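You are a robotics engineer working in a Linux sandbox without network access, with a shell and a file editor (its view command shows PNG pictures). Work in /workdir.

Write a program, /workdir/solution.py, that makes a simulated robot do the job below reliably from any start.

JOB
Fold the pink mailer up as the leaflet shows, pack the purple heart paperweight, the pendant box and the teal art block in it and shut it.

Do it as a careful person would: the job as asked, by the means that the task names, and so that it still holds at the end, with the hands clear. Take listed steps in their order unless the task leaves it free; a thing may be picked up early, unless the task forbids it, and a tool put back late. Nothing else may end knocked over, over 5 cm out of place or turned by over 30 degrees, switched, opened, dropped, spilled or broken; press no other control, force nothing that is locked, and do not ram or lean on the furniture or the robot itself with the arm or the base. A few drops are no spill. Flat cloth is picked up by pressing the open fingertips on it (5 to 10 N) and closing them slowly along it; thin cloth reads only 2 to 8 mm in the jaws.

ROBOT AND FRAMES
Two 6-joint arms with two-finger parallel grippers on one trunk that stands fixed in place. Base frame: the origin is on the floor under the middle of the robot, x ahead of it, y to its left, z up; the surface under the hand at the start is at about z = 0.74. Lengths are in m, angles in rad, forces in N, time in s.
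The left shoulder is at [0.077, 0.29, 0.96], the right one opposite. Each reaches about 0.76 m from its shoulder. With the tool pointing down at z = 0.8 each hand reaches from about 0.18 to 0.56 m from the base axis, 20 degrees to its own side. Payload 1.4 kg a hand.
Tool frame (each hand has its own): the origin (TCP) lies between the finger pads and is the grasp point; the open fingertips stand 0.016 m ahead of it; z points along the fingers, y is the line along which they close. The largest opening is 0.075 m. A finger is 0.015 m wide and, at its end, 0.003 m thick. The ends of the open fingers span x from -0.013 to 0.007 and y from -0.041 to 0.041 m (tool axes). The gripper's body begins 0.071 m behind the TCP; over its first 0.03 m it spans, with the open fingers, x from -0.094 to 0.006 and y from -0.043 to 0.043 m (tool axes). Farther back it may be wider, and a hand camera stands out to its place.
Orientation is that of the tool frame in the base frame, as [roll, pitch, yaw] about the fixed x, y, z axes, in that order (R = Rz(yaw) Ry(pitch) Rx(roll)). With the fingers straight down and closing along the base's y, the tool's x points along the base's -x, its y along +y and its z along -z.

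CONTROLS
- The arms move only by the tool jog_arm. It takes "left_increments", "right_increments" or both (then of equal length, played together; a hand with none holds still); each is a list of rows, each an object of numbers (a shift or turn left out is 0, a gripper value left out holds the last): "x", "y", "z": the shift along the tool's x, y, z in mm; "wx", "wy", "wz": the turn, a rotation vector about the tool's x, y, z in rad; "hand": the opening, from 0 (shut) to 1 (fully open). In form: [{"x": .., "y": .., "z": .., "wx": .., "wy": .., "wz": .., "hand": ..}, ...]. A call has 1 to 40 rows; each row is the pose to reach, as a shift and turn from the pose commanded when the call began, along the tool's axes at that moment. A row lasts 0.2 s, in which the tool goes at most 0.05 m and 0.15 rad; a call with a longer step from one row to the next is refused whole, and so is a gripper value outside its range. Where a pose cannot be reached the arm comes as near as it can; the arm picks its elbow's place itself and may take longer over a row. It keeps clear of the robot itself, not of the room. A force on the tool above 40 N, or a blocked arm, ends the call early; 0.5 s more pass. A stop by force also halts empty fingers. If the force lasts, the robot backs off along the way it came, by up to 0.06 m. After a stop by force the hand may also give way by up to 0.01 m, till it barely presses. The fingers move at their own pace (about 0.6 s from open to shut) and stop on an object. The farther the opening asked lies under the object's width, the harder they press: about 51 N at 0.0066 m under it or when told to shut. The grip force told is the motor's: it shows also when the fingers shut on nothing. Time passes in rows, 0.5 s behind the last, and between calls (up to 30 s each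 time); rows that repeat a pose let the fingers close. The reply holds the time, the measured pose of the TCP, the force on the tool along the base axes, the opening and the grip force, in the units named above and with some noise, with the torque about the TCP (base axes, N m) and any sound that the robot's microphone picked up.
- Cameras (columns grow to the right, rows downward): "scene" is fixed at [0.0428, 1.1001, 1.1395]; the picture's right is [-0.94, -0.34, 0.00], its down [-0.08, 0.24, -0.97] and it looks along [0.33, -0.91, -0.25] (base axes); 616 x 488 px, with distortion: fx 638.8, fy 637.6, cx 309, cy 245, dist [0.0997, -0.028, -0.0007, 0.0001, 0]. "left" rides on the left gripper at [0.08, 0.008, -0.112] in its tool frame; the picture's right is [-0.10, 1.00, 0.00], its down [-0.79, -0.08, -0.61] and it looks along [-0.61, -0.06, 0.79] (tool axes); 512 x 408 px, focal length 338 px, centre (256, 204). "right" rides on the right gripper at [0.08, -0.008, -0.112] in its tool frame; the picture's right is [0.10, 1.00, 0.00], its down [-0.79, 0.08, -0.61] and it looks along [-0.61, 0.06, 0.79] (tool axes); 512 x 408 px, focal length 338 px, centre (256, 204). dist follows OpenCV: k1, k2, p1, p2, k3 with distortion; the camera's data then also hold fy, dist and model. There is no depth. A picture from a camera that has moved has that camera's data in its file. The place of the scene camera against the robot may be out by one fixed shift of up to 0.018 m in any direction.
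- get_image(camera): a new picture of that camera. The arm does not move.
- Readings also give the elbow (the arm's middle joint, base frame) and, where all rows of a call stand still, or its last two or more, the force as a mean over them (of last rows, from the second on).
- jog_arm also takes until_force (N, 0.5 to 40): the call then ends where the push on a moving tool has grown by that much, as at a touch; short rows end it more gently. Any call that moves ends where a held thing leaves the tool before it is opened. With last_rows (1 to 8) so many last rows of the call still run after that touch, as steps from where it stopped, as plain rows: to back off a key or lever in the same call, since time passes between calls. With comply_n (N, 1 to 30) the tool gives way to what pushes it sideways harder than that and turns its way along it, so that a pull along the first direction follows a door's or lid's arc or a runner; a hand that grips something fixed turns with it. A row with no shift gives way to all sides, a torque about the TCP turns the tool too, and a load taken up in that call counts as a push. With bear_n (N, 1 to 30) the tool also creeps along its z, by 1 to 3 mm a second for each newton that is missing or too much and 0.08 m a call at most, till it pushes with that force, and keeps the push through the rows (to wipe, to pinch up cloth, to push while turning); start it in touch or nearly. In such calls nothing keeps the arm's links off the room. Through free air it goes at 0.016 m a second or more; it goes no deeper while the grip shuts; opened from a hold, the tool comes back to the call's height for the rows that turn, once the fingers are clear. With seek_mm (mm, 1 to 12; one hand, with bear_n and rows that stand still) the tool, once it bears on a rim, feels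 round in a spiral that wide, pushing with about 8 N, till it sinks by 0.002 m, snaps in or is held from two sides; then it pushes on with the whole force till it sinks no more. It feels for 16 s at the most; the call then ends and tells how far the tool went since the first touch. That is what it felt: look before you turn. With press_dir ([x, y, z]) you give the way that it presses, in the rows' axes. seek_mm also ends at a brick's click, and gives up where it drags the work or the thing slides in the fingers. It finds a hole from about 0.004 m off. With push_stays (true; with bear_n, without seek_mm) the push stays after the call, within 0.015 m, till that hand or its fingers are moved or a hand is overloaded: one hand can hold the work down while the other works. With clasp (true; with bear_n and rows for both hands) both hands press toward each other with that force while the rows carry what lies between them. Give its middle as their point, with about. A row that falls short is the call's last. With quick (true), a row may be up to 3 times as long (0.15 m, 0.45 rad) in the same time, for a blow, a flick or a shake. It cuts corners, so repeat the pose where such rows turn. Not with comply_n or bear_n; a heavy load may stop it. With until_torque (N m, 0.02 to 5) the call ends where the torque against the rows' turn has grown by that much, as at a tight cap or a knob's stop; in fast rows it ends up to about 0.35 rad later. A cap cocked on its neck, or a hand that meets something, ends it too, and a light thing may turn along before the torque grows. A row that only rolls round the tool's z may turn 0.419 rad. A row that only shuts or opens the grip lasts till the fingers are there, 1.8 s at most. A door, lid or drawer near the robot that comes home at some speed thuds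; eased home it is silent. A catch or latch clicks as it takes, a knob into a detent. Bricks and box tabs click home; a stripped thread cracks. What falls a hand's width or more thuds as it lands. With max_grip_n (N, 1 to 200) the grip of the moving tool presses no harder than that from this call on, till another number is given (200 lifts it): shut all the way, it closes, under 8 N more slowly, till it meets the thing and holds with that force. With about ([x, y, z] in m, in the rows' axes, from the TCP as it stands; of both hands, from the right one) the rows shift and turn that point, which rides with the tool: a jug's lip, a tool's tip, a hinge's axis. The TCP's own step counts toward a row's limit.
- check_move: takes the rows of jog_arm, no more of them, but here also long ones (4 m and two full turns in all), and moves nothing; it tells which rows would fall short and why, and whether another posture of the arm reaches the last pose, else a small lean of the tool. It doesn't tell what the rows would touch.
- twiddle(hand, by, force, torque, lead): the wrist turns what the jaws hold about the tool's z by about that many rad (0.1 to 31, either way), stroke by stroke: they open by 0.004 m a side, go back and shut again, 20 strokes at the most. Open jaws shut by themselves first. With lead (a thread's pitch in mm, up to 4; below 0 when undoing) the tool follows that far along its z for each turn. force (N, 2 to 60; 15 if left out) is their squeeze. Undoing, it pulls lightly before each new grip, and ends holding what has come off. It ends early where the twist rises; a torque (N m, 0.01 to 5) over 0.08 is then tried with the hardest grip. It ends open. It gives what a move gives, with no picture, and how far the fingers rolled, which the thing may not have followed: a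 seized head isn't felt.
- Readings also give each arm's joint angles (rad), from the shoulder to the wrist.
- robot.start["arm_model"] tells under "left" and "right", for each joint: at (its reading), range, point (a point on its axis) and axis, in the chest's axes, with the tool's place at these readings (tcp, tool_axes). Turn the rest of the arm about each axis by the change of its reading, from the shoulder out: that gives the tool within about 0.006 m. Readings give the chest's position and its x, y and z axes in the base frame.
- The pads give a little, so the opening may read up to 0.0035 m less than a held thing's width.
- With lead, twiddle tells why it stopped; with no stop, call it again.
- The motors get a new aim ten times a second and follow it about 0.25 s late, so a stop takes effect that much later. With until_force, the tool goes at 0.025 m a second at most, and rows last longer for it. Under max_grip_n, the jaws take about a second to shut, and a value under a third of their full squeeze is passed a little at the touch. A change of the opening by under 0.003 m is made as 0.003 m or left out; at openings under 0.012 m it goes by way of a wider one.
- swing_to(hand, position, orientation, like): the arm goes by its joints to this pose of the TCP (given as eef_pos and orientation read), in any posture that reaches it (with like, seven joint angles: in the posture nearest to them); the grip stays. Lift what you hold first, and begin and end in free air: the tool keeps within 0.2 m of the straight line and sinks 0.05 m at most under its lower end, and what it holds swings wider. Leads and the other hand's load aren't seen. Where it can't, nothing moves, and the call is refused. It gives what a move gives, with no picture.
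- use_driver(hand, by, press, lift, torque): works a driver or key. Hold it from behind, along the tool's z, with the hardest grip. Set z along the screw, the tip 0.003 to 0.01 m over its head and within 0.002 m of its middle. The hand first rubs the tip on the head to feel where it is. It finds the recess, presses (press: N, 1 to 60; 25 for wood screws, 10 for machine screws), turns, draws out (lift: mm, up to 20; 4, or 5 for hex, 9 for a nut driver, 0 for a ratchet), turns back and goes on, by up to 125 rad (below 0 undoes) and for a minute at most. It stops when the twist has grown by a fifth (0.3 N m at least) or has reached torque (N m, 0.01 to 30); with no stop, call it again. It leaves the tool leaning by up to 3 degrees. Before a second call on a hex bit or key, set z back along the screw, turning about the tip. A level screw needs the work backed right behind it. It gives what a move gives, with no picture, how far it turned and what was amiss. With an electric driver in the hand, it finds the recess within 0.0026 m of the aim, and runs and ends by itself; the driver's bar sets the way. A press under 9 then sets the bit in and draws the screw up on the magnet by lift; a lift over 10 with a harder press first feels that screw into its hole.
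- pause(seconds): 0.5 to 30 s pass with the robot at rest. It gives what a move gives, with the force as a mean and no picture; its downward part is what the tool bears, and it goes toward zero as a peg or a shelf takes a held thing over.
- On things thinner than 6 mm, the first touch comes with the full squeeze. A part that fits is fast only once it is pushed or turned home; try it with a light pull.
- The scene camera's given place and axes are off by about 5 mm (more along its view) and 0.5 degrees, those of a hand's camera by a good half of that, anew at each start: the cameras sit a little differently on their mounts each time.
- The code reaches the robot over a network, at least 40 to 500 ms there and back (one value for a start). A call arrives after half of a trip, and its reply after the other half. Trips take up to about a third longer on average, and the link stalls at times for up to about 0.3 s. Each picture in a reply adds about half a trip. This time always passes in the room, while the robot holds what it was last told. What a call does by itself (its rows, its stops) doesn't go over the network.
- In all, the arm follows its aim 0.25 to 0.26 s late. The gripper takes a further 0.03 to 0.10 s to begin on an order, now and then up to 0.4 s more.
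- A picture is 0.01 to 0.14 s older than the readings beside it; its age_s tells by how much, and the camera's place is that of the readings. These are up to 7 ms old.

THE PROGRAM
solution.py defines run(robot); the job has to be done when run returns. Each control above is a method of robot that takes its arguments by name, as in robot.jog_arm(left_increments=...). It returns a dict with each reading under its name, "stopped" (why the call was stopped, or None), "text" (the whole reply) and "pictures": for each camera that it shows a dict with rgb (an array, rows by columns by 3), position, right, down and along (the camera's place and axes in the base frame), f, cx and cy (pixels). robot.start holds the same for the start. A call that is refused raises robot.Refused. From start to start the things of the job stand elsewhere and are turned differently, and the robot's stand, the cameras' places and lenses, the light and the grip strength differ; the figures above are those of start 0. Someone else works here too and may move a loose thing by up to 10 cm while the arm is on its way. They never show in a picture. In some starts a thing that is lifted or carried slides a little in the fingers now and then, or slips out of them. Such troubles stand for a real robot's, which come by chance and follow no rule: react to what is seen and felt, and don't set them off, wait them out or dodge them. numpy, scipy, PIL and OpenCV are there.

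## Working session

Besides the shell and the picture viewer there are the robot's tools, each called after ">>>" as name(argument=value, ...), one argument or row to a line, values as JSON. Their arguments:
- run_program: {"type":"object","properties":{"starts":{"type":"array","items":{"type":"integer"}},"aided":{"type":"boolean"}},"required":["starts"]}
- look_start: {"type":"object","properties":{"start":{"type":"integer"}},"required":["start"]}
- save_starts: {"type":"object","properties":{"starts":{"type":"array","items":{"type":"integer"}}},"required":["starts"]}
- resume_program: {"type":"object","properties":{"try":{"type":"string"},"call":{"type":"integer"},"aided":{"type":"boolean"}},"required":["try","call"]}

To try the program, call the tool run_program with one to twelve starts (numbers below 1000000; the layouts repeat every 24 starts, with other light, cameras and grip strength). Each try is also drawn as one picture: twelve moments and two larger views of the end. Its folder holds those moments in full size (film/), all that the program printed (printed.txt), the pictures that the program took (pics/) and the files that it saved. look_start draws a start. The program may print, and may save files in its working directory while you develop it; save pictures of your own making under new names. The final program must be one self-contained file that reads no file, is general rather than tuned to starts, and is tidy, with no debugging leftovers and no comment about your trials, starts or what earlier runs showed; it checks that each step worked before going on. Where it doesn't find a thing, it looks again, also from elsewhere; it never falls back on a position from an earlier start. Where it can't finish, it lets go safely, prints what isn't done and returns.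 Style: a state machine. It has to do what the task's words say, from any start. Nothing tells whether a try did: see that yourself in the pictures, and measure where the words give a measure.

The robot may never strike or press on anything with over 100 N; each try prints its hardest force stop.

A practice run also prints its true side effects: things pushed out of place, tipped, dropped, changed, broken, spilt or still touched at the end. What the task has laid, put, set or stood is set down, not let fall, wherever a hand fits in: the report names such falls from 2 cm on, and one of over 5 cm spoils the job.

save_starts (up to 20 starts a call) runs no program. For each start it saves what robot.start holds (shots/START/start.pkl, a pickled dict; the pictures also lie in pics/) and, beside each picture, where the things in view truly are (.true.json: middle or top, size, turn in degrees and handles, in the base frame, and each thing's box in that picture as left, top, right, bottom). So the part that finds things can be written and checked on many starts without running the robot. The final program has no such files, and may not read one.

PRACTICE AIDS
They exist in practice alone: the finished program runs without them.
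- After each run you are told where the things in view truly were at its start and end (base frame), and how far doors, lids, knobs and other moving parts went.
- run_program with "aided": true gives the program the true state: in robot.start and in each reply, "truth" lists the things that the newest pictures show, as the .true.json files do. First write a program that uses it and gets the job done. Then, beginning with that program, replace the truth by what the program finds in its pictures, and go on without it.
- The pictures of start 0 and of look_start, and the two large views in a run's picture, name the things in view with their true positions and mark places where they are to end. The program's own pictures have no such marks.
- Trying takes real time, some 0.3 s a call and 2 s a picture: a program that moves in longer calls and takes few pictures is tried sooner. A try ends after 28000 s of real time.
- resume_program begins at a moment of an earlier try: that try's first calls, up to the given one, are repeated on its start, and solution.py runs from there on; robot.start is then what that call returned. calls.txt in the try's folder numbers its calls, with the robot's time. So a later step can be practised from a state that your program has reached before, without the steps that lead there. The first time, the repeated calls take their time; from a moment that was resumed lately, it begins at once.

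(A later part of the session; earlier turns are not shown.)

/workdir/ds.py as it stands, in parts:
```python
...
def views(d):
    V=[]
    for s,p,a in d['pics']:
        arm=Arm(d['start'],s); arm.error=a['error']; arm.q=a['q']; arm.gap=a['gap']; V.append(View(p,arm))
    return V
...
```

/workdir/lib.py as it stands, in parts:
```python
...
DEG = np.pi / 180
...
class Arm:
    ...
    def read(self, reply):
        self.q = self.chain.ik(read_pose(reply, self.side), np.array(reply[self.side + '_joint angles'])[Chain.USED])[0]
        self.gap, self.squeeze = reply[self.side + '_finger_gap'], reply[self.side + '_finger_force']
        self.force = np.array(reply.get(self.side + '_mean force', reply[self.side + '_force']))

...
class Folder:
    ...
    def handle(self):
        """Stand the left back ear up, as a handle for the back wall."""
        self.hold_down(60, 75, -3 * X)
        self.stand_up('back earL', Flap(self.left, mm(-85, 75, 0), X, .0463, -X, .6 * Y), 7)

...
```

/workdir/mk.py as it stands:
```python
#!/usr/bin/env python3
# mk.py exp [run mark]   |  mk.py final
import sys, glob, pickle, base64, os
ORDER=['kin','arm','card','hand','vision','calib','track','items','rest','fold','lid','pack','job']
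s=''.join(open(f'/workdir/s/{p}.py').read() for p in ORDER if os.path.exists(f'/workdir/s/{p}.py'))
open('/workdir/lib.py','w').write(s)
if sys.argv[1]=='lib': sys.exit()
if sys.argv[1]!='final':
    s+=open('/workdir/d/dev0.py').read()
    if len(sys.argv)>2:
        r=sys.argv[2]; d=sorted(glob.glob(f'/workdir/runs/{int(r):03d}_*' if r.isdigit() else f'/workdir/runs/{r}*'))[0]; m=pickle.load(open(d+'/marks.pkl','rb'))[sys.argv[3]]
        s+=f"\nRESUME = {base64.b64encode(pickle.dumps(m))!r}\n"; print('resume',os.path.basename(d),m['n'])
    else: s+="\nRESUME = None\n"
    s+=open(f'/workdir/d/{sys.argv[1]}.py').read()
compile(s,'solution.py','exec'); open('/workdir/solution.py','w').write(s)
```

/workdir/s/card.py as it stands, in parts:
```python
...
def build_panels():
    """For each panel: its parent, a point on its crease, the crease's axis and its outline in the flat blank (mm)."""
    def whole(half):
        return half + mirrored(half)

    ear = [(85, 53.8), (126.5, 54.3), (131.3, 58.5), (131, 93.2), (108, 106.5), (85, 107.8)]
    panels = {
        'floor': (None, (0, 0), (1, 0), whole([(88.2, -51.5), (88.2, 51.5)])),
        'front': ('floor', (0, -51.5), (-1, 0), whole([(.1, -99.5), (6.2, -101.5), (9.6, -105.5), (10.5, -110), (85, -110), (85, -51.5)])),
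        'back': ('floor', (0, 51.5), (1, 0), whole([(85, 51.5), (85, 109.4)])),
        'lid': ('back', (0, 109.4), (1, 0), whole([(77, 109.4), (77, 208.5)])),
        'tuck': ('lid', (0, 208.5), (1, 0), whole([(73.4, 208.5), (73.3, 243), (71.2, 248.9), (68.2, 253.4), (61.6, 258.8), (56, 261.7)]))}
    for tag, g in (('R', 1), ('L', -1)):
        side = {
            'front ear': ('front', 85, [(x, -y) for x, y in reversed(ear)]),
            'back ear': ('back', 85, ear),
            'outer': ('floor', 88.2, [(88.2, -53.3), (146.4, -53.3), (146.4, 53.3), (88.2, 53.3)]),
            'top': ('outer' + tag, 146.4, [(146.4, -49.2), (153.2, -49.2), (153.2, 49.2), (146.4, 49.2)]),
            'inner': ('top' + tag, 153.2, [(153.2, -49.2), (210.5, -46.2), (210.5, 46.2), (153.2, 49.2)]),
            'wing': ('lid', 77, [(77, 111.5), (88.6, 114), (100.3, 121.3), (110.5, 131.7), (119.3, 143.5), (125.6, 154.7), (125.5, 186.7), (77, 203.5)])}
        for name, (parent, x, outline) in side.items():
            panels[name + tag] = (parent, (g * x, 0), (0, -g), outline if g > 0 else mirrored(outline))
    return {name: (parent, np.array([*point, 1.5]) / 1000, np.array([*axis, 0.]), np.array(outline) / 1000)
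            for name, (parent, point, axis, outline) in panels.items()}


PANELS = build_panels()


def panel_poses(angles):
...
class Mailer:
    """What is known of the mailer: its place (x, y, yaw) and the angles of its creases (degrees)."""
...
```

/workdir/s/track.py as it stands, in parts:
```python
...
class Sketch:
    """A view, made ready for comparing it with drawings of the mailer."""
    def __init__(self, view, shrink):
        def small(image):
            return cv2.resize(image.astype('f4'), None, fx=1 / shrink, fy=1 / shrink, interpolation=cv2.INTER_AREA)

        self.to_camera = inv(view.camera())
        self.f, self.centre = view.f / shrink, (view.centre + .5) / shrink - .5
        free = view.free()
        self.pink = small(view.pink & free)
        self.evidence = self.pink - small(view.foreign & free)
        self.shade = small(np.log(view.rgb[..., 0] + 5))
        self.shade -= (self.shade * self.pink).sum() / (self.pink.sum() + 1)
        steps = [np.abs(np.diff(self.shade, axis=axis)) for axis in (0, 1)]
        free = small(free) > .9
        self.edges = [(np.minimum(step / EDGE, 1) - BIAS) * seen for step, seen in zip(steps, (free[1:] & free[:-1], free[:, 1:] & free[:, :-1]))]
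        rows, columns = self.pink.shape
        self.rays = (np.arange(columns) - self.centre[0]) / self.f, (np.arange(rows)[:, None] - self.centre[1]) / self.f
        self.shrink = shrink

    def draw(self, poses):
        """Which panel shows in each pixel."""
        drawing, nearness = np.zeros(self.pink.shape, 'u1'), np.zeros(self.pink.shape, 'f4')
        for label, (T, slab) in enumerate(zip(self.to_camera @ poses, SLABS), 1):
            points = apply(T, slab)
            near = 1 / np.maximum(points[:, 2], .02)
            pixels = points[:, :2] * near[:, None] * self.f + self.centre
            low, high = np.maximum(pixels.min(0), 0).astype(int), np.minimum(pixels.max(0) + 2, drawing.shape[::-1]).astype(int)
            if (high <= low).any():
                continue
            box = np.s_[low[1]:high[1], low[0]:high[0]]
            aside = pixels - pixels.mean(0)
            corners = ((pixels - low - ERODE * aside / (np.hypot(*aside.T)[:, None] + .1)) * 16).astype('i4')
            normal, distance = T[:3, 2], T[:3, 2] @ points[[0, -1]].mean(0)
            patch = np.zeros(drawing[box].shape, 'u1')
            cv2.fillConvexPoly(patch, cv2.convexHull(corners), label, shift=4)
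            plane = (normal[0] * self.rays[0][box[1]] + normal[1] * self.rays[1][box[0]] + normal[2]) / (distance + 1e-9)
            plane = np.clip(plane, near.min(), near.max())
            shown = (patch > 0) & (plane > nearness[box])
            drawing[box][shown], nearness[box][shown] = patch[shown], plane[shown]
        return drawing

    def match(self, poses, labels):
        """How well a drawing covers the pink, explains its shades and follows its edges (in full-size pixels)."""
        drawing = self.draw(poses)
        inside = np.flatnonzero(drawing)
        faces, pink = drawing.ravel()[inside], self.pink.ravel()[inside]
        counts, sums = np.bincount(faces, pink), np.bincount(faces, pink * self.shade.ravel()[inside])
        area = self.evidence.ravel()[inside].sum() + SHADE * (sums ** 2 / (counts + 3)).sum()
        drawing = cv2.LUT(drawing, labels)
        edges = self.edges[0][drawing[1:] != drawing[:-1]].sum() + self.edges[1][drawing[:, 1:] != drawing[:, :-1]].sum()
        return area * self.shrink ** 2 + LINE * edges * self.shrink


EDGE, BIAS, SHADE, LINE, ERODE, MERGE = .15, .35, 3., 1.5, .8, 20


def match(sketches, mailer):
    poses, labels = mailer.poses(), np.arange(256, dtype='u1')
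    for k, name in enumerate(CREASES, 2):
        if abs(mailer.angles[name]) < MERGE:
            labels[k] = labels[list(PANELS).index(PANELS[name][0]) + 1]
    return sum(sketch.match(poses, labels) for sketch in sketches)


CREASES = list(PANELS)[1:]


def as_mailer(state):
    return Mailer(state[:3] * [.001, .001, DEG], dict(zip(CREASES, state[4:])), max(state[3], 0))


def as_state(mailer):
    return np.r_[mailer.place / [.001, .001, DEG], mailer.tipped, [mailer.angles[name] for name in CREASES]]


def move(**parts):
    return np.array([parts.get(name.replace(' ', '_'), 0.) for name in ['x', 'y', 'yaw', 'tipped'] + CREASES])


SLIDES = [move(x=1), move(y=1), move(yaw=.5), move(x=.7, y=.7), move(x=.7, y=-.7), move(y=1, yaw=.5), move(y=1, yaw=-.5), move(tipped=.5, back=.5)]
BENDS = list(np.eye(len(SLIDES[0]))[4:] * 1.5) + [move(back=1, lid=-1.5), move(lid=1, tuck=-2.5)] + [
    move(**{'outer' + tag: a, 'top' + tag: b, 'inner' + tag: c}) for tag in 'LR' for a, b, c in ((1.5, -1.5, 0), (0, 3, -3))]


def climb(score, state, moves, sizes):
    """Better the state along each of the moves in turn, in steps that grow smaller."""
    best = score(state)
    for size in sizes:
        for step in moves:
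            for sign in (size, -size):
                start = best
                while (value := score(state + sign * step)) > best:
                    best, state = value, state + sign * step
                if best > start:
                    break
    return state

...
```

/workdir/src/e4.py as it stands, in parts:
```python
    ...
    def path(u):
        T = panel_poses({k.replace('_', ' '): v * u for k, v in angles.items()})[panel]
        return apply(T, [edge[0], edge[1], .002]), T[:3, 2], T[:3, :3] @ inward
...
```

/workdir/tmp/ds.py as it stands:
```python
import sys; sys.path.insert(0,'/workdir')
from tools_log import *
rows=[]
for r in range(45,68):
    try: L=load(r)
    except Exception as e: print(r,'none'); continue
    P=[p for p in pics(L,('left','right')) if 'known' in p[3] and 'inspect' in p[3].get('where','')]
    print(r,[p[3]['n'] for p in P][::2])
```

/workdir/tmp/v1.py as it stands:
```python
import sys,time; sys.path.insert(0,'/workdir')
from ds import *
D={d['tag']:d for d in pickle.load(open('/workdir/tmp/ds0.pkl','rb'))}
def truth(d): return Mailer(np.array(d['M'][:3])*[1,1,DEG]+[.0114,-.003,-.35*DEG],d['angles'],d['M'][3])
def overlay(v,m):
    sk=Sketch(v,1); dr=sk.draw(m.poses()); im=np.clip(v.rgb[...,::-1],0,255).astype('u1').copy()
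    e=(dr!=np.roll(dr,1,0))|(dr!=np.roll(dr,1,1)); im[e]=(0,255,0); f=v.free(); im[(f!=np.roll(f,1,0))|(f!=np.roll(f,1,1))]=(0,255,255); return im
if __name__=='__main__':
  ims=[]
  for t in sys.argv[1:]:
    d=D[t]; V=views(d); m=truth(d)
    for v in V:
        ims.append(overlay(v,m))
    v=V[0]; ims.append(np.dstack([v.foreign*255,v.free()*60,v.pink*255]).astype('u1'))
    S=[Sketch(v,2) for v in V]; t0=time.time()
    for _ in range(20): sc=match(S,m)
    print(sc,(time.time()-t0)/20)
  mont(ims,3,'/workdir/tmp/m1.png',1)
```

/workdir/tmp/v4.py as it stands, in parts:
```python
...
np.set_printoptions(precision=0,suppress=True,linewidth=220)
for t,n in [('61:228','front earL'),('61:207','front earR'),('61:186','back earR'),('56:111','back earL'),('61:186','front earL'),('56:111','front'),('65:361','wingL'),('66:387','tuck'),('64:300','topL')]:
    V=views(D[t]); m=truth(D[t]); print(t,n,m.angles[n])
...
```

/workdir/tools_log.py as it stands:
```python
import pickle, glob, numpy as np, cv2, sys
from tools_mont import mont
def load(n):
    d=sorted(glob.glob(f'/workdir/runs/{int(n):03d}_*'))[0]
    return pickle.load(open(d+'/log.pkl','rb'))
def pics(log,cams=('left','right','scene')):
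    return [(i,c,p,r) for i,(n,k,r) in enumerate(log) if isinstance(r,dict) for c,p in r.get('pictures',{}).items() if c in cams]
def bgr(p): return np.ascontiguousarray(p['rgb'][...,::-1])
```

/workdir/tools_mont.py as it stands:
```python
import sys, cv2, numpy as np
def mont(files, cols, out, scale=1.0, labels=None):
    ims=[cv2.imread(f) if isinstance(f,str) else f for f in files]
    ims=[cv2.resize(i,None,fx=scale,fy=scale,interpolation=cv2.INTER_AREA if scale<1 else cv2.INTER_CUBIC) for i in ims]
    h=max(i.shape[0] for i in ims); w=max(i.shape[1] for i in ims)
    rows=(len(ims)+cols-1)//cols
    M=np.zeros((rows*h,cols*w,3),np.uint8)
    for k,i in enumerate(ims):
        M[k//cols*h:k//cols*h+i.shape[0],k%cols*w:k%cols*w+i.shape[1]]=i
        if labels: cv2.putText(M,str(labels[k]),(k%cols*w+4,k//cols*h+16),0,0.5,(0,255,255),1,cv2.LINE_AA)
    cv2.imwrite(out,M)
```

```bash
cd /workdir; python3 - <<'E'
s=open('/workdir/s/track.py').read()
s=s[:s.index("EDGE, BIAS")]+'''def match(sketches, mailer):
    poses, labels = mailer.poses(), np.arange(256, dtype='u1')
    for k, name in enumerate(CREASES, 2):
        if abs(mailer.angles[name]) < 20:
            labels[k] = labels[list(PANELS).index(PANELS[name][0]) + 1]
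    return sum(sketch.match(poses, labels) for sketch in sketches)


def spread(*names, over=range(-16, 130, 8)):
    return {name: [{name: angle} for angle in over] for name in names}


SHAPES = {**spread('front', 'back', over=range(0, 110, 6)),
          **spread(*[name + tag for name in ('front ear', 'back ear', 'wing') for tag in 'LR']),
          'tipped': [{'back': angle, 'tipped': tipped} for angle in range(0, 60, 6) for tipped in (0, angle)],
          'lid': [{'lid': lid, 'tuck': tuck} for lid in range(-30, 91, 10) for tuck in range(-15, 106, 15)],
          **{'side' + tag: [{'outer' + tag: outer, 'top' + tag: .45 * curl, 'inner' + tag: .55 * curl}
                            for outer in range(0, 91, 10) for curl in range(0, 181, 20)] for tag in 'LR'}}
SLIDES = [{'x': 1}, {'y': 1}, {'yaw': .5}, {'x': .7, 'y': .7}, {'x': .7, 'y': -.7}, {'y': 1, 'yaw': .5}, {'y': 1, 'yaw': -.5}]
SWAYS = [{'back': 1, 'tipped': 1}, {'back': 1, 'lid': -1.5}, {'lid': 1, 'tuck': -2.5}] + [
    {a + tag: 2, b + tag: -2} for a, b in (('outer', 'top'), ('top', 'inner')) for tag in 'LR']
JUMPS = [[{'x': x, 'y': y} for x in range(-96, 97, 32) for y in range(-96, 97, 32)], [{'yaw': yaw} for yaw in range(-48, 49, 12)]]


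def moved(state, step, size=1.):
    return state | {name: state[name] + size * value for name, value in step.items()}


def climb(score, state, steps, sizes):
    """Better the state along each of the steps in turn, at sizes that grow smaller."""
    best = score(state)
    for size in sizes:
        for step in steps:
            start = best
            for way in (size, -size):
                while (value := score(moved(state, step, way))) > best:
                    best, state = value, moved(state, step, way)
                if best > start:
                    break
    return state


def track(views, mailer, parts, hoped):
    """The mailer as the views show it. Only its place and the named parts may have changed, at best to the hoped angles."""
    coarse, fine = ([Sketch(view, shrink) for view in views] for shrink in (4, 2))
    loose = sorted({name for part in parts for name in SHAPES[part][0]})
    bends = [{name: 1.5} for name in loose] + [step for step in SWAYS if set(step) <= set(loose)]
    before = dict(zip(('x', 'y', 'yaw'), mailer.place / [.001, .001, DEG]), tipped=mailer.tipped, **mailer.angles)

    def as_mailer(state):
        return Mailer([state['x'] / 1000, state['y'] / 1000, state['yaw'] * DEG], {name: state[name] for name in CREASES}, max(state['tipped'], 0))

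    def fit(guess):
        def scorer(sketches):
            return lambda state: match(sketches, as_mailer(state)) - 120 * sum(min(abs(state[name] - guess[name]) / 25, 1) for name in loose)

        score, state = scorer(coarse), guess
        for jumps in JUMPS:
            state = max((moved(state, jump) for jump in jumps), key=score)
        for sizes in ((16, 8, 4, 2), (8, 4, 2)):
            state = climb(score, state, SLIDES, sizes)
            for part in parts:
                state = max([state] + [state | shape for shape in SHAPES[part]], key=score)
        return as_mailer(climb(scorer(fine), state, SLIDES + bends, (4, 2, 1, 1, .5)))

    return max((fit(guess) for guess in [before | hoped] + [before] * bool(hoped)), key=lambda found: match(fine, found))
'''
s=s.replace("(np.minimum(step / EDGE, 1) - BIAS)","(np.minimum(step / .15, 1) - .35)").replace("ERODE * aside",".8 * aside").replace("SHADE * (","2 * (").replace("LINE * edges","3 * edges")
open('/workdir/s/track.py','w').write(s)
s=open('/workdir/s/card.py').read()
s=s.replace("PANELS = build_panels()\n","PANELS = build_panels()\nCREASES = list(PANELS)[1:]\n")
open('/workdir/s/card.py','w').write(s)
E
./py mk.py lib; cat > tmp/v2.py <<'E'
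import sys,time; sys.path.insert(0,'/workdir'); sys.path.insert(0,'/workdir/tmp')
from v1 import *
from multiprocessing import Pool
cv2.setNumThreads(1)
EARS=['back earL','back earR','front earL','front earR']
def side(t): return {'outer'+t:90,'top'+t:81,'inner'+t:98,'front ear'+t:90,'back ear'+t:90,'front':90,'back':90}
ST=dict(drag=([],{}),front=(['front'],{'front':84}),handle=(['back earL','back','front'],{'back earL':100}),back=(['tipped','back earL','front'],{'back':42}),
 beR=(['back','front']+EARS,{'back earR':85}),feR=(['back','front']+EARS,{'front earR':94}),feL=(['back','front']+EARS,{'front earL':94}),sideR=(['back','sideR','front']+EARS,side('R')),sideL=(['sideL','front earL','back earL'],side('L')),
 wR=(['lid','wingR','wingL'],{'wingR':99}),wL=(['lid','wingR','wingL'],{'wingL':99}),tuck=(['lid','wingR','wingL'],{'tuck':65}),shut=(['lid'],{'lid':90,'tuck':90}))
def one(a):
    t,stage=a.split('/'); d=D[t]; V=views(d); m=truth(d); t0=time.time(); K=list(D); prev=truth(D[K[K.index(t)-1]]) if stage!='drag' else m
    prev.place=prev.place+JIT
    got=track(V,prev,*ST[stage]); e=np.r_[(got.place-m.place)/[.001,.001,DEG],got.tipped-m.tipped]; S=[Sketch(v,2) for v in V]
    return f"{a:12s} {time.time()-t0:.1f}s {np.round(e,1)} gain {match(S,got)-match(S,m):6.0f} "+' '.join(f'{n}:{m.angles[n]:.0f}>{got.angles[n]:.0f}' for n in CREASES if abs(m.angles[n]-got.angles[n])>4)
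JIT=np.array(eval(sys.argv[1]))*[.001,.001,DEG]
T=sys.argv[2:] or '50:50/drag 53:227/front 55:109/front 55:135/front 56:111/handle 56:167/back 57:174/back 58:152/back 59:156/back 60:162/back 60:189/back 61:186/beR 61:207/feR 61:228/feL 61:266/sideR 61:300/sideL 62:382/sideL 62:400/sideL 63:314/sideL 64:300/sideL 65:332/wR 65:361/wL 65:378/tuck 65:393/tuck 65:408/tuck 66:387/tuck 66:406/shut 67:409/shut'.split()
with Pool(2) as p:
    for s in p.imap(one,T): print(s)
E
./py tmp/v2.py '[0,0,0]'
```

```text
50:50/drag   0.8s [-0.7 -0.6  0.2  0. ] gain    423 
53:227/front 1.8s [ 0.8 -0.4 -0.   0. ] gain    579 
55:109/front 1.9s [10.5 -5.4 -4.   0. ] gain   1954 front:82>88
55:135/front 1.9s [ 0.4 -0.1  0.   0. ] gain    876 
56:111/handle 2.4s [ 0.9 -1.8 -0.   0. ] gain   2064 
56:167/back  2.7s [-2.4 -0.6  0.5 -3. ] gain   6805 
57:174/back  2.6s [-5.2  1.   0.  -0.5] gain   8146 
58:152/back  2.4s [-10.1  -0.9   1.    7. ] gain  -2983 front:82>70 back:23>33
59:156/back  2.5s [-0.1 -0.6 -0.   0. ] gain   1036 front:82>87
60:162/back  2.5s [-0.1 -0.6 -0.5  0.5] gain   1590 front:82>87
60:189/back  2.6s [-0.4  0.4 -0.2  0. ] gain    814 front:82>86
61:186/beR   3.4s [-0.1  0.3  0.   0. ] gain   1439 front earL:-1>4
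61:207/feR   3.6s [ 0.  -2.  -0.2  0. ] gain   1442 front earL:-1>3
61:228/feL   3.4s [ 0.3 -1.2 -0.2  0. ] gain    838 
61:266/sideR 5.2s [0.3 1.2 0.  0. ] gain    566 front:88>93 front earR:89>96 back earR:90>85 topR:81>70 innerR:98>112
61:300/sideL 3.8s [-0.  1.  0.  0.] gain    877 front earL:89>95 back earL:90>96 topL:49>56 innerL:66>57
62:382/sideL 3.9s [-0.  0. -1.  0.] gain   -465 topL:22>38 innerL:84>70
62:400/sideL 3.8s [0.4 1.3 0.3 0. ] gain   1113 outerL:6>-1 topL:22>70 innerL:84>41
63:314/sideL 3.4s [ 0.5 -0.9 -0.5  0. ] gain    438 
64:300/sideL 3.3s [ 0.  -0.5  0.   0. ] gain    325 
65:332/wR    3.8s [-0.6  0.4  1.   0. ] gain    949 
65:361/wL    3.7s [1.1 0.1 0.  0. ] gain    716 
65:378/tuck  3.6s [0.4 1.9 0.2 0. ] gain   1533 wingR:99>104 wingL:99>111
65:393/tuck  3.6s [-0.   1.5  0.5  0. ] gain    523 
65:408/tuck  3.7s [0.4 0.9 0.5 0. ] gain    627 wingR:98>104
66:387/tuck  3.8s [0.4 0.1 0.  0. ] gain   1070 
66:406/shut  2.9s [0.3 0.5 0.  0. ] gain    859 
67:409/shut  3.0s [0.6 1.1 0.3 0. ] gain    829 tuck:88>84
```

```bash
cd /workdir; ./py tmp/v2.py '[-70,60,25]' | cut -c1-130; ./py tmp/v1.py 55:109 58:152
```

```text
50:50/drag   0.8s [ 69.3 -60.6 -24.8   0. ] gain  65456 
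53:227/front 2.0s [ 0.7  0.7 -0.3  0. ] gain    555 
55:109/front 2.1s [11. -4. -4.  0.] gain   1831 
55:135/front 2.0s [ 0.2  0.2 -0.   0. ] gain    868 
56:111/handle 2.6s [ 0.9 -1.7 -0.   0. ] gain   2026 
56:167/back  3.0s [-3.2 -0.3  0.5 -2. ] gain   7381 
57:174/back  2.9s [-3.7  0.8 -0.3 -2. ] gain   8211 
58:152/back  2.8s [-10.2  -0.9   1.    7. ] gain  -3031 front:82>70 back:23>33
59:156/back  2.8s [ 0.  -0.8 -0.   0. ] gain   1040 front:82>88
60:162/back  2.7s [-0.1 -0.6 -0.5  0.5] gain   1590 front:82>87
60:189/back  2.8s [-0.2  0.8 -0.   0. ] gain    824 front:82>86
61:186/beR   3.4s [-0.6  0.6 -0.   0. ] gain   1263 front:82>87 front earL:-1>3
61:207/feR   3.5s [ 0.  -2.  -0.3  0. ] gain   1442 front earL:-1>3
61:228/feL   3.5s [ 0.2 -1.4 -0.   0. ] gain    842 front:83>87
61:266/sideR 5.2s [ 0.   0.8 -0.5  0. ] gain    664 front:88>93 back earR:90>86 topR:81>68 innerR:98>112
61:300/sideL 3.7s [-0.  1.  0.  0.] gain    877 front earL:89>95 back earL:90>96 topL:49>56 innerL:66>57
62:382/sideL 4.0s [ 0.2 -0.4 -1.   0. ] gain   -555 topL:22>38 innerL:84>68
62:400/sideL 4.0s [0.4 1.6 0.2 0. ] gain   1063 outerL:6>0 topL:22>61 innerL:84>50
63:314/sideL 3.7s [ 0.2  0.2 -0.7  0. ] gain    348 
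64:300/sideL 3.5s [ 0.6  0.6 -0.5  0. ] gain    246 
65:332/wR    3.8s [-0.7 -0.3  0.8  0. ] gain    963 
65:361/wL    3.6s [1.1 0.1 0.  0. ] gain    784 
65:378/tuck  3.9s [0.8 1.8 0.  0. ] gain   1484 tuck:20>15 wingR:99>108 wingL:99>111
65:393/tuck  3.8s [0.3 1.7 0.8 0. ] gain    507 
65:408/tuck  3.5s [ 0.6  0.1 -0.3  0. ] gain    463 
66:387/tuck  3.5s [0.5 0.1 0.  0. ] gain   1086 
66:406/shut  2.9s [0.1 0.3 0.5 0. ] gain    882 
67:409/shut  2.8s [0.7 0.3 0.5 0. ] gain    843 tuck:88>84
60431.605213228315 0.003983008861541748
57367.612714716684 0.003296482563018799
```

View /workdir/tmp/m1.png

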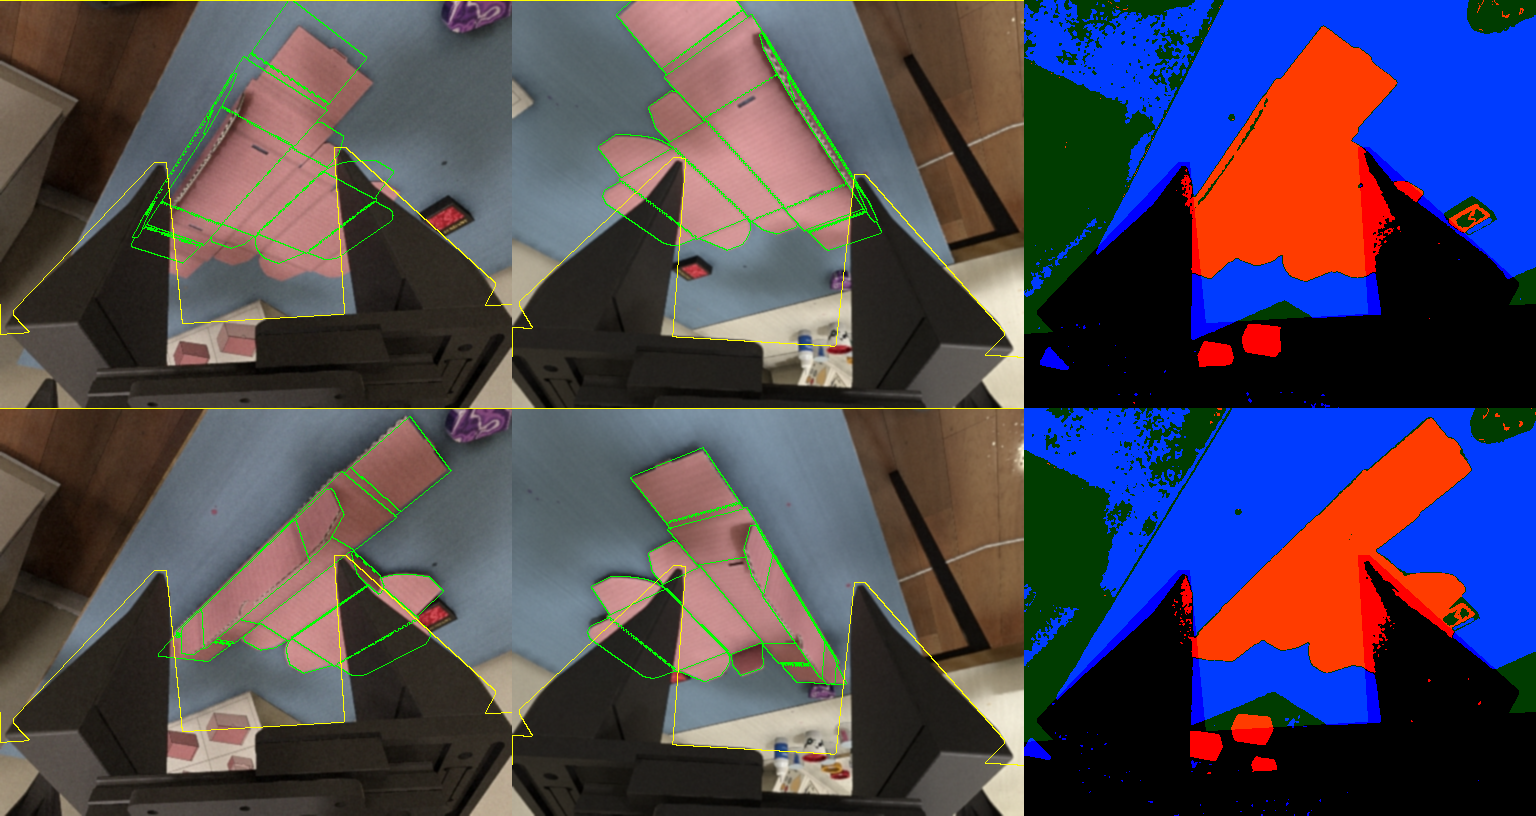

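```bash
cd /workdir; cat > tmp/v5.py <<'E'
import sys,time; sys.path.insert(0,'/workdir'); sys.path.insert(0,'/workdir/tmp')
from v1 import *
for t in ('55:94','55:109','55:123','56:111','61:207'):
    d=D[t]
    for v,(s,p,a) in zip(views(d),d['pics']): print(t,s,np.round((v.q-a['q'])/DEG,2),p.get('age_s'))
E
./py tmp/v5.py; grep -n -B6 -A4 '^ 109' runs/055*/trace.txt | cut -c1-150
```

```text
55:94 left [ 0.06  0.05 -0.1   0.06  0.04  0.08] 0.035
55:94 right [-0.14  0.16 -0.12  0.02 -0.07 -0.13] 0.03
55:109 left [ 0.09 -0.22  0.04  0.04 -0.15  0.  ] 0.045
55:109 right [-0.06 -0.    0.1  -0.12 -0.01 -0.03] 0.047
55:123 left [ 0.09 -0.05 -0.1   0.    0.01  0.07] 0.039
55:123 right [-0.09  0.1  -0.12  0.11 -0.04 -0.14] 0.045
56:111 left [ 0.17 -0.03  0.01  0.03  0.02  0.19] 0.03
56:111 right [-0.12  0.06 -0.09  0.07 -0.05 -0.14] 0.023
61:207 left [ 0.05 -0.01  0.04  0.   -0.05  0.02] 0.028
61:207 right [-0.15  0.03 -0.02 -0.03 -0.09 -0.1 ] 0.031
57- 103   171 withdraw.let_go.grip |  M=424,3,-88,t0 |r [58 70  5] d[-2 -5  2] g19.7
58- 104   172 withdraw.let_go.go |  M=424,1,-88,t0 |r [107  75  52] d[ 0  0 -3] g19.9
59- 105   174 withdraw.let_go.grip |  M=424,-17,-89,t0 |l [-124   74    1] d[ 9 -1  0] g20.4
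60- 106   175 withdraw.let_go.go |  |l [-132   70   66] d[-2 -5 -5] g19.9
61- 107   178 withdraw.rest.go |  |r [165 -70 213] d[ 0  0 -2] g75.0
62- 108   181 withdraw.rest.go |  |l [-168  -71  211] d[-3 -1 -4] g75.0
63: 109     0 inspect.look | 
64- 110     0 inspect.look | 
65- 111     0 inspect | 
66-MARK handle2 111
67- 112   186 handle.hold_down.press.go |  |r [61 75 11] d[1 0 2] g0.0
```

```bash
cd /workdir; cat tmp/lay.py | head -40; ls shots/3/pics; python3 -c "
import json;d=json.load(open('/workdir/shots/3/pics/000_scene.true.json'));print([t for t in (d if isinstance(d,list) else d['things']) if 'mailer' not in t['name']][:4])"; cat > tmp/v6.py <<'E'
import sys; sys.path.insert(0,'/workdir')
from tools_log import *
ims=[]
for k in (1,2,5,12,14,17):
    st=pickle.load(open(f'/workdir/shots/{k}/start.pkl','rb'))
    for c in ('left','right','scene'): ims.append(cv2.resize(bgr(st['pictures'][c]),(512,408)))
mont(ims,6,'/workdir/tmp/m1.png',.62)
E
./py tmp/v6.py
```

```text
from lib import *
import json, glob
S=330; tiles=[]
for k in range(24):
    T={}
    for f in glob.glob(f'/workdir/shots/{k}/pics/*.true.json'):
        d=json.load(open(f)); d=d if isinstance(d,list) else d.get('things',d)
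        for t in d: T[t['name']]=t
    im=np.full((230,330,3),255,'u1')
    def px(p): p=np.atleast_2d(p); return np.c_[150-p[:,1]*S,280-p[:,0]*S].astype('i4')
    m=T['pink mailer']
    for M,c in ((on_table(.38,0,-90*DEG),(200,200,200)),(on_table(*m['centre'][:2],m['yaw']*DEG),(120,60,255))):
        for P in PANELS.values(): cv2.polylines(im,[px(apply(M,np.c_[P[3],np.zeros(len(P[3]))]))],True,c,1)
    for n,t in T.items():
        if n.startswith('pink mailer') or 'size' not in t: continue
        c={'purple heart paperweight':(160,0,130),'pendant box':(0,0,0),'teal art block':(150,150,0)}.get(n,(0,160,0))
        b=np.array([[1,1,0],[1,-1,0],[-1,-1,0],[-1,1,0]])*np.array(t['size'])/2
        cv2.polylines(im,[px(apply(on_table(*t['centre'][:2],t['yaw']*DEG),b))],True,c,2 if c!=(0,160,0) else 1)
    cv2.putText(im,str(k),(4,16),0,.5,(0,0,0)); cv2.rectangle(im,(0,0),(329,229),(0,0,0)); tiles.append(im)
    print(k,[(n[:5],np.round(np.array(T[n]['centre'][:2]),2).tolist()) for n in ('pink mailer','purple heart paperweight','pendant box','teal art block') if n in T],m['yaw'])
cv2.imwrite('tmp/m1.png',np.vstack([np.hstack(tiles[i*5:i*5+5]+[np.full((230,330,3),255,'u1')]*(5-len(tiles[i*5:i*5+5]))) for i in range(5)]))
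print({n:t.get('size') for n,t in T.items() if not n.startswith('pink mailer ')})
000_left.json
000_left.png
000_left.true.json
000_right.json
000_right.png
000_right.true.json
000_scene.json
000_scene.png
000_scene.true.json
[{'name': 'purple heart paperweight', 'centre': [0.343, 0.293, 0.748], 'size': [0.055, 0.05, 0.016], 'yaw': 135.0, 'tilt': 0, 'foot_top_z': [0.74, 0.756], 'box': [260, 345, 294, 369]}, {'name': 'pendant box', 'centre': [0.487, 0.288, 0.748], 'size': [0.045, 0.055, 0.016], 'yaw': 123.0, 'tilt': 0, 'foot_top_z': [0.74, 0.756], 'box': [166, 337, 207, 362]}, {'name': 'teal art block', 'centre': [0.431, -0.193, 0.748], 'size': [0.045, 0.045, 0.016], 'yaw': 40.0, 'tilt': 0, 'foot_top_z': [0.74, 0.756], 'box': [280, 256, 306, 270]}]
```

View /workdir/tmp/m1.png

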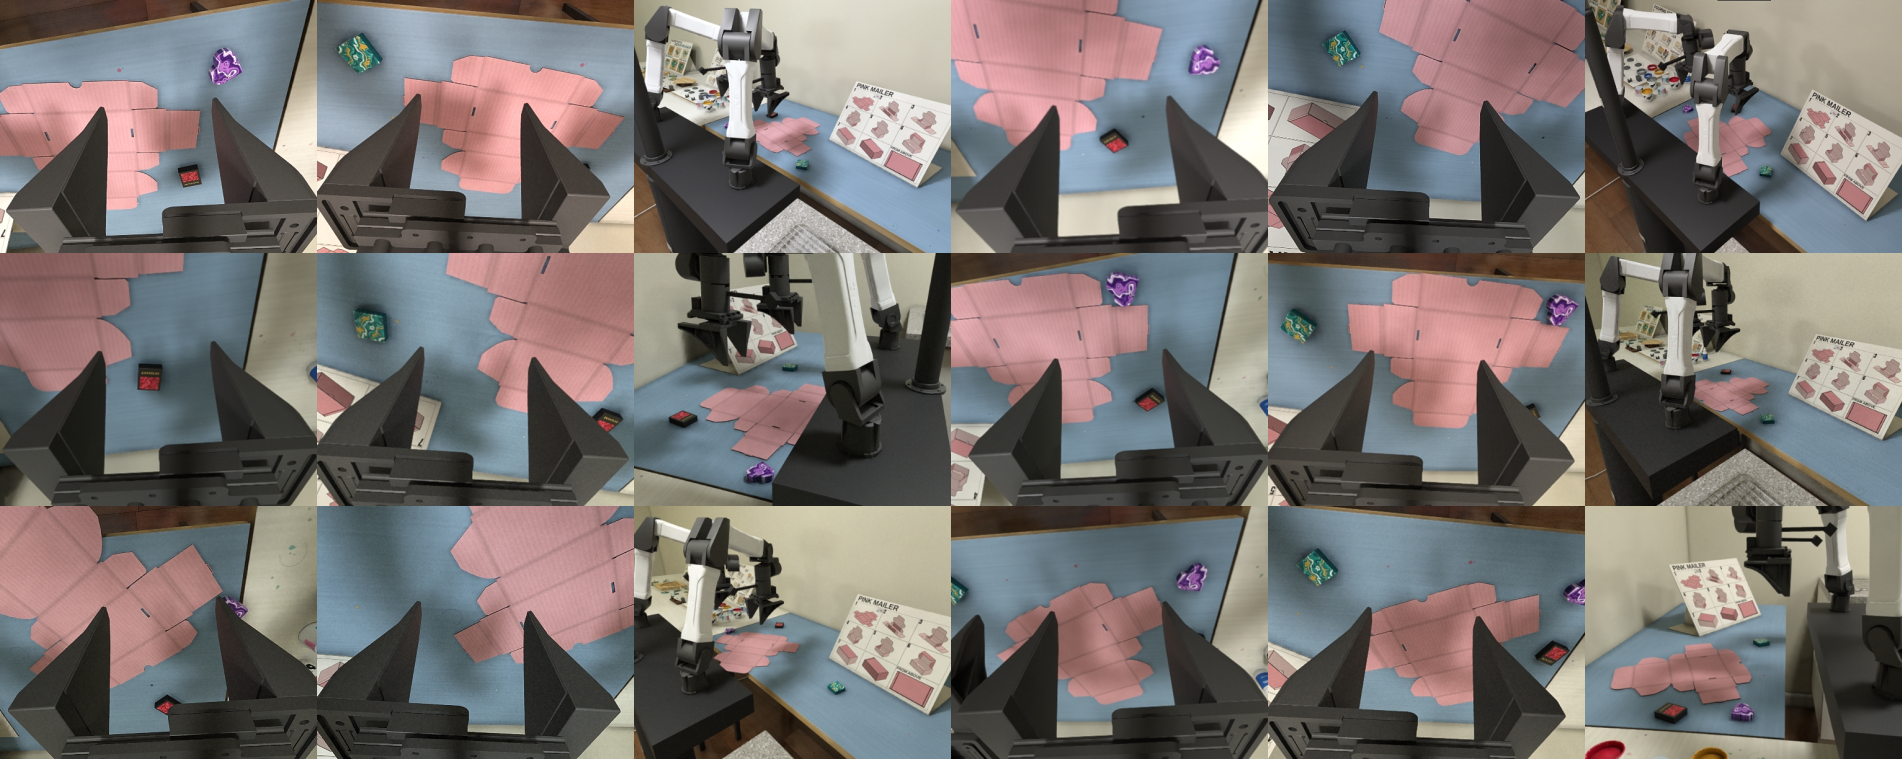

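```bash
cd /workdir; cat > tmp/v7.py <<'E'
import sys; sys.path.insert(0,'/workdir')
from tools_log import *
import json
out={n:[] for n in ('purple heart paperweight','pendant box','teal art block')}
for k in range(24):
    st=pickle.load(open(f'/workdir/shots/{k}/start.pkl','rb'))
    for c in ('left','right'):
        d=json.load(open(f'/workdir/shots/{k}/pics/000_{c}.true.json')); d=d if isinstance(d,list) else d['things']
        p=st['pictures'][c]
        for t in d:
            if t['name'] in out:
                l,tp,r,b=t['box']
                if l<3 or tp<3 or r>509 or b>230: continue
                # rectify onto the top plane, item frame
                g=np.stack(np.meshgrid(np.linspace(-.05,.05,160),np.linspace(.05,-.05,160)),-1); y=np.radians(t['yaw']); R=np.array([[np.cos(y),-np.sin(y)],[np.sin(y),np.cos(y)]])
                P=np.dstack([g@R.T+t['centre'][:2],np.full((160,160),.756)])-p['position']; L=P@np.array([p['right'],p['down'],p['along']]).T
                uv=L[...,:2]/L[...,2:]*p['f']+[p['cx'],p['cy']]; uv+=np.array([(l+r)/2,(tp+b)/2])-uv[80,80]
                out[t['name']].append(cv2.remap(bgr(p),uv.astype('f4'),None,cv2.INTER_CUBIC))
ims=[]
for n,v in out.items(): print(n,len(v)); ims+=(v+[v[0]*0]*20)[:20]
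mont(ims,10,'/workdir/tmp/m2.png',1)
E
./py tmp/v7.py; sed -i 's/on_table(.38,0/on_table(.41,0/' tmp/lay.py; cd /workdir; PYTHONPATH_OLD=1 ./py -c "
import sys; sys.path.insert(0,'/workdir'); exec(open('/workdir/tmp/lay.py').read())" | cut -c1-150
```

```text
0 [('pink ', [0.4, -0.06]), ('purpl', [0.48, 0.29]), ('penda', [0.69, 0.12]), ('teal ', [0.44, -0.41])] -68.0
1 [('pink ', [0.47, -0.02]), ('purpl', [0.37, 0.23]), ('penda', [0.62, 0.16]), ('teal ', [0.36, -0.28])] -97.0
2 [('pink ', [0.33, -0.01]), ('purpl', [0.4, 0.27]), ('penda', [0.57, 0.1]), ('teal ', [0.36, -0.29])] -105.0
3 [('pink ', [0.36, 0.04]), ('purpl', [0.34, 0.29]), ('penda', [0.49, 0.29]), ('teal ', [0.43, -0.19])] -92.0
4 [('pink ', [0.38, -0.06]), ('purpl', [0.48, 0.2]), ('penda', [0.63, 0.2]), ('teal ', [0.35, -0.32])] -97.0
5 [('pink ', [0.28, 0.03]), ('purpl', [0.25, 0.29]), ('penda', [0.53, 0.16]), ('teal ', [0.4, -0.3])] -96.0
6 [('pink ', [0.46, -0.01]), ('purpl', [0.54, 0.26]), ('penda', [0.59, 0.19]), ('teal ', [0.39, -0.34])] -82.0
7 [('pink ', [0.34, -0.09]), ('purpl', [0.32, 0.24]), ('penda', [0.51, 0.23]), ('teal ', [0.31, -0.3])] -71.0
8 [('pink ', [0.47, -0.09]), ('purpl', [0.43, 0.24]), ('penda', [0.68, 0.12]), ('teal ', [0.35, -0.34])] -69.0
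9 [('pink ', [0.48, -0.05]), ('purpl', [0.38, 0.25]), ('penda', [0.61, 0.2]), ('teal ', [0.35, -0.26])] -79.0
10 [('pink ', [0.4, 0.03]), ('purpl', [0.35, 0.28]), ('penda', [0.57, 0.26]), ('teal ', [0.35, -0.35])] -100.0
11 [('pink ', [0.42, 0.03]), ('purpl', [0.61, 0.15]), ('penda', [0.4, 0.26]), ('teal ', [0.41, -0.31])] -115.0
12 [('pink ', [0.41, -0.05]), ('purpl', [0.34, 0.13]), ('penda', [0.61, 0.16]), ('teal ', [0.39, -0.35])] -93.0
13 [('pink ', [0.36, -0.12]), ('purpl', [0.36, 0.19]), ('penda', [0.71, 0.13]), ('teal ', [0.35, -0.42])] -74.0
14 [('pink ', [0.47, 0.01]), ('purpl', [0.43, 0.23]), ('penda', [0.68, 0.11]), ('teal ', [0.47, -0.48])] 123.0
15 [('pink ', [0.41, -0.05]), ('purpl', [0.58, 0.2]), ('penda', [0.48, 0.23]), ('teal ', [0.5, -0.33])] -73.0
16 [('pink ', [0.48, -0.12]), ('purpl', [0.31, 0.2]), ('penda', [0.62, 0.1]), ('teal ', [0.39, -0.35])] -84.0
17 [('pink ', [0.48, -0.02]), ('purpl', [0.34, 0.23]), ('penda', [0.49, 0.25]), ('teal ', [0.33, -0.24])] -67.0
18 [('pink ', [0.42, -0.03]), ('purpl', [0.47, 0.28]), ('penda', [0.6, 0.21]), ('teal ', [0.45, -0.34])] -69.0
19 [('pink ', [0.36, -0.11]), ('purpl', [0.51, 0.23]), ('penda', [0.37, 0.14]), ('teal ', [0.38, -0.37])] -57.0
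20 [('pink ', [0.44, -0.06]), ('purpl', [0.71, 0.21]), ('penda', [0.5, 0.21]), ('teal ', [0.48, -0.4])] -71.0
21 [('pink ', [0.42, -0.1]), ('purpl', [0.33, 0.22]), ('penda', [0.5, 0.12]), ('teal ', [0.42, -0.44])] -85.0
22 [('pink ', [0.41, 0.01]), ('purpl', [0.48, 0.34]), ('penda', [0.47, 0.24]), ('teal ', [0.46, -0.33])] -71.0
23 [('pink ', [0.4, -0.12]), ('purpl', [0.42, 0.2]), ('penda', [0.55, 0.04]), ('teal ', [0.43, -0.37])] -106.0
{'pink mailer': [0.176, 0.103, 0.003], 'purple heart paperweight': [0.055, 0.05, 0.016], 'pendant box': [0.045, 0.055, 0.016], 'teal art block': [0.04Traceback (most recent call last):
  File "/workdir/tmp/v7.py", line 12, in <module>
    l,tp,r,b=t['box']
             ~^^^^^^^
KeyError: 'box'
```

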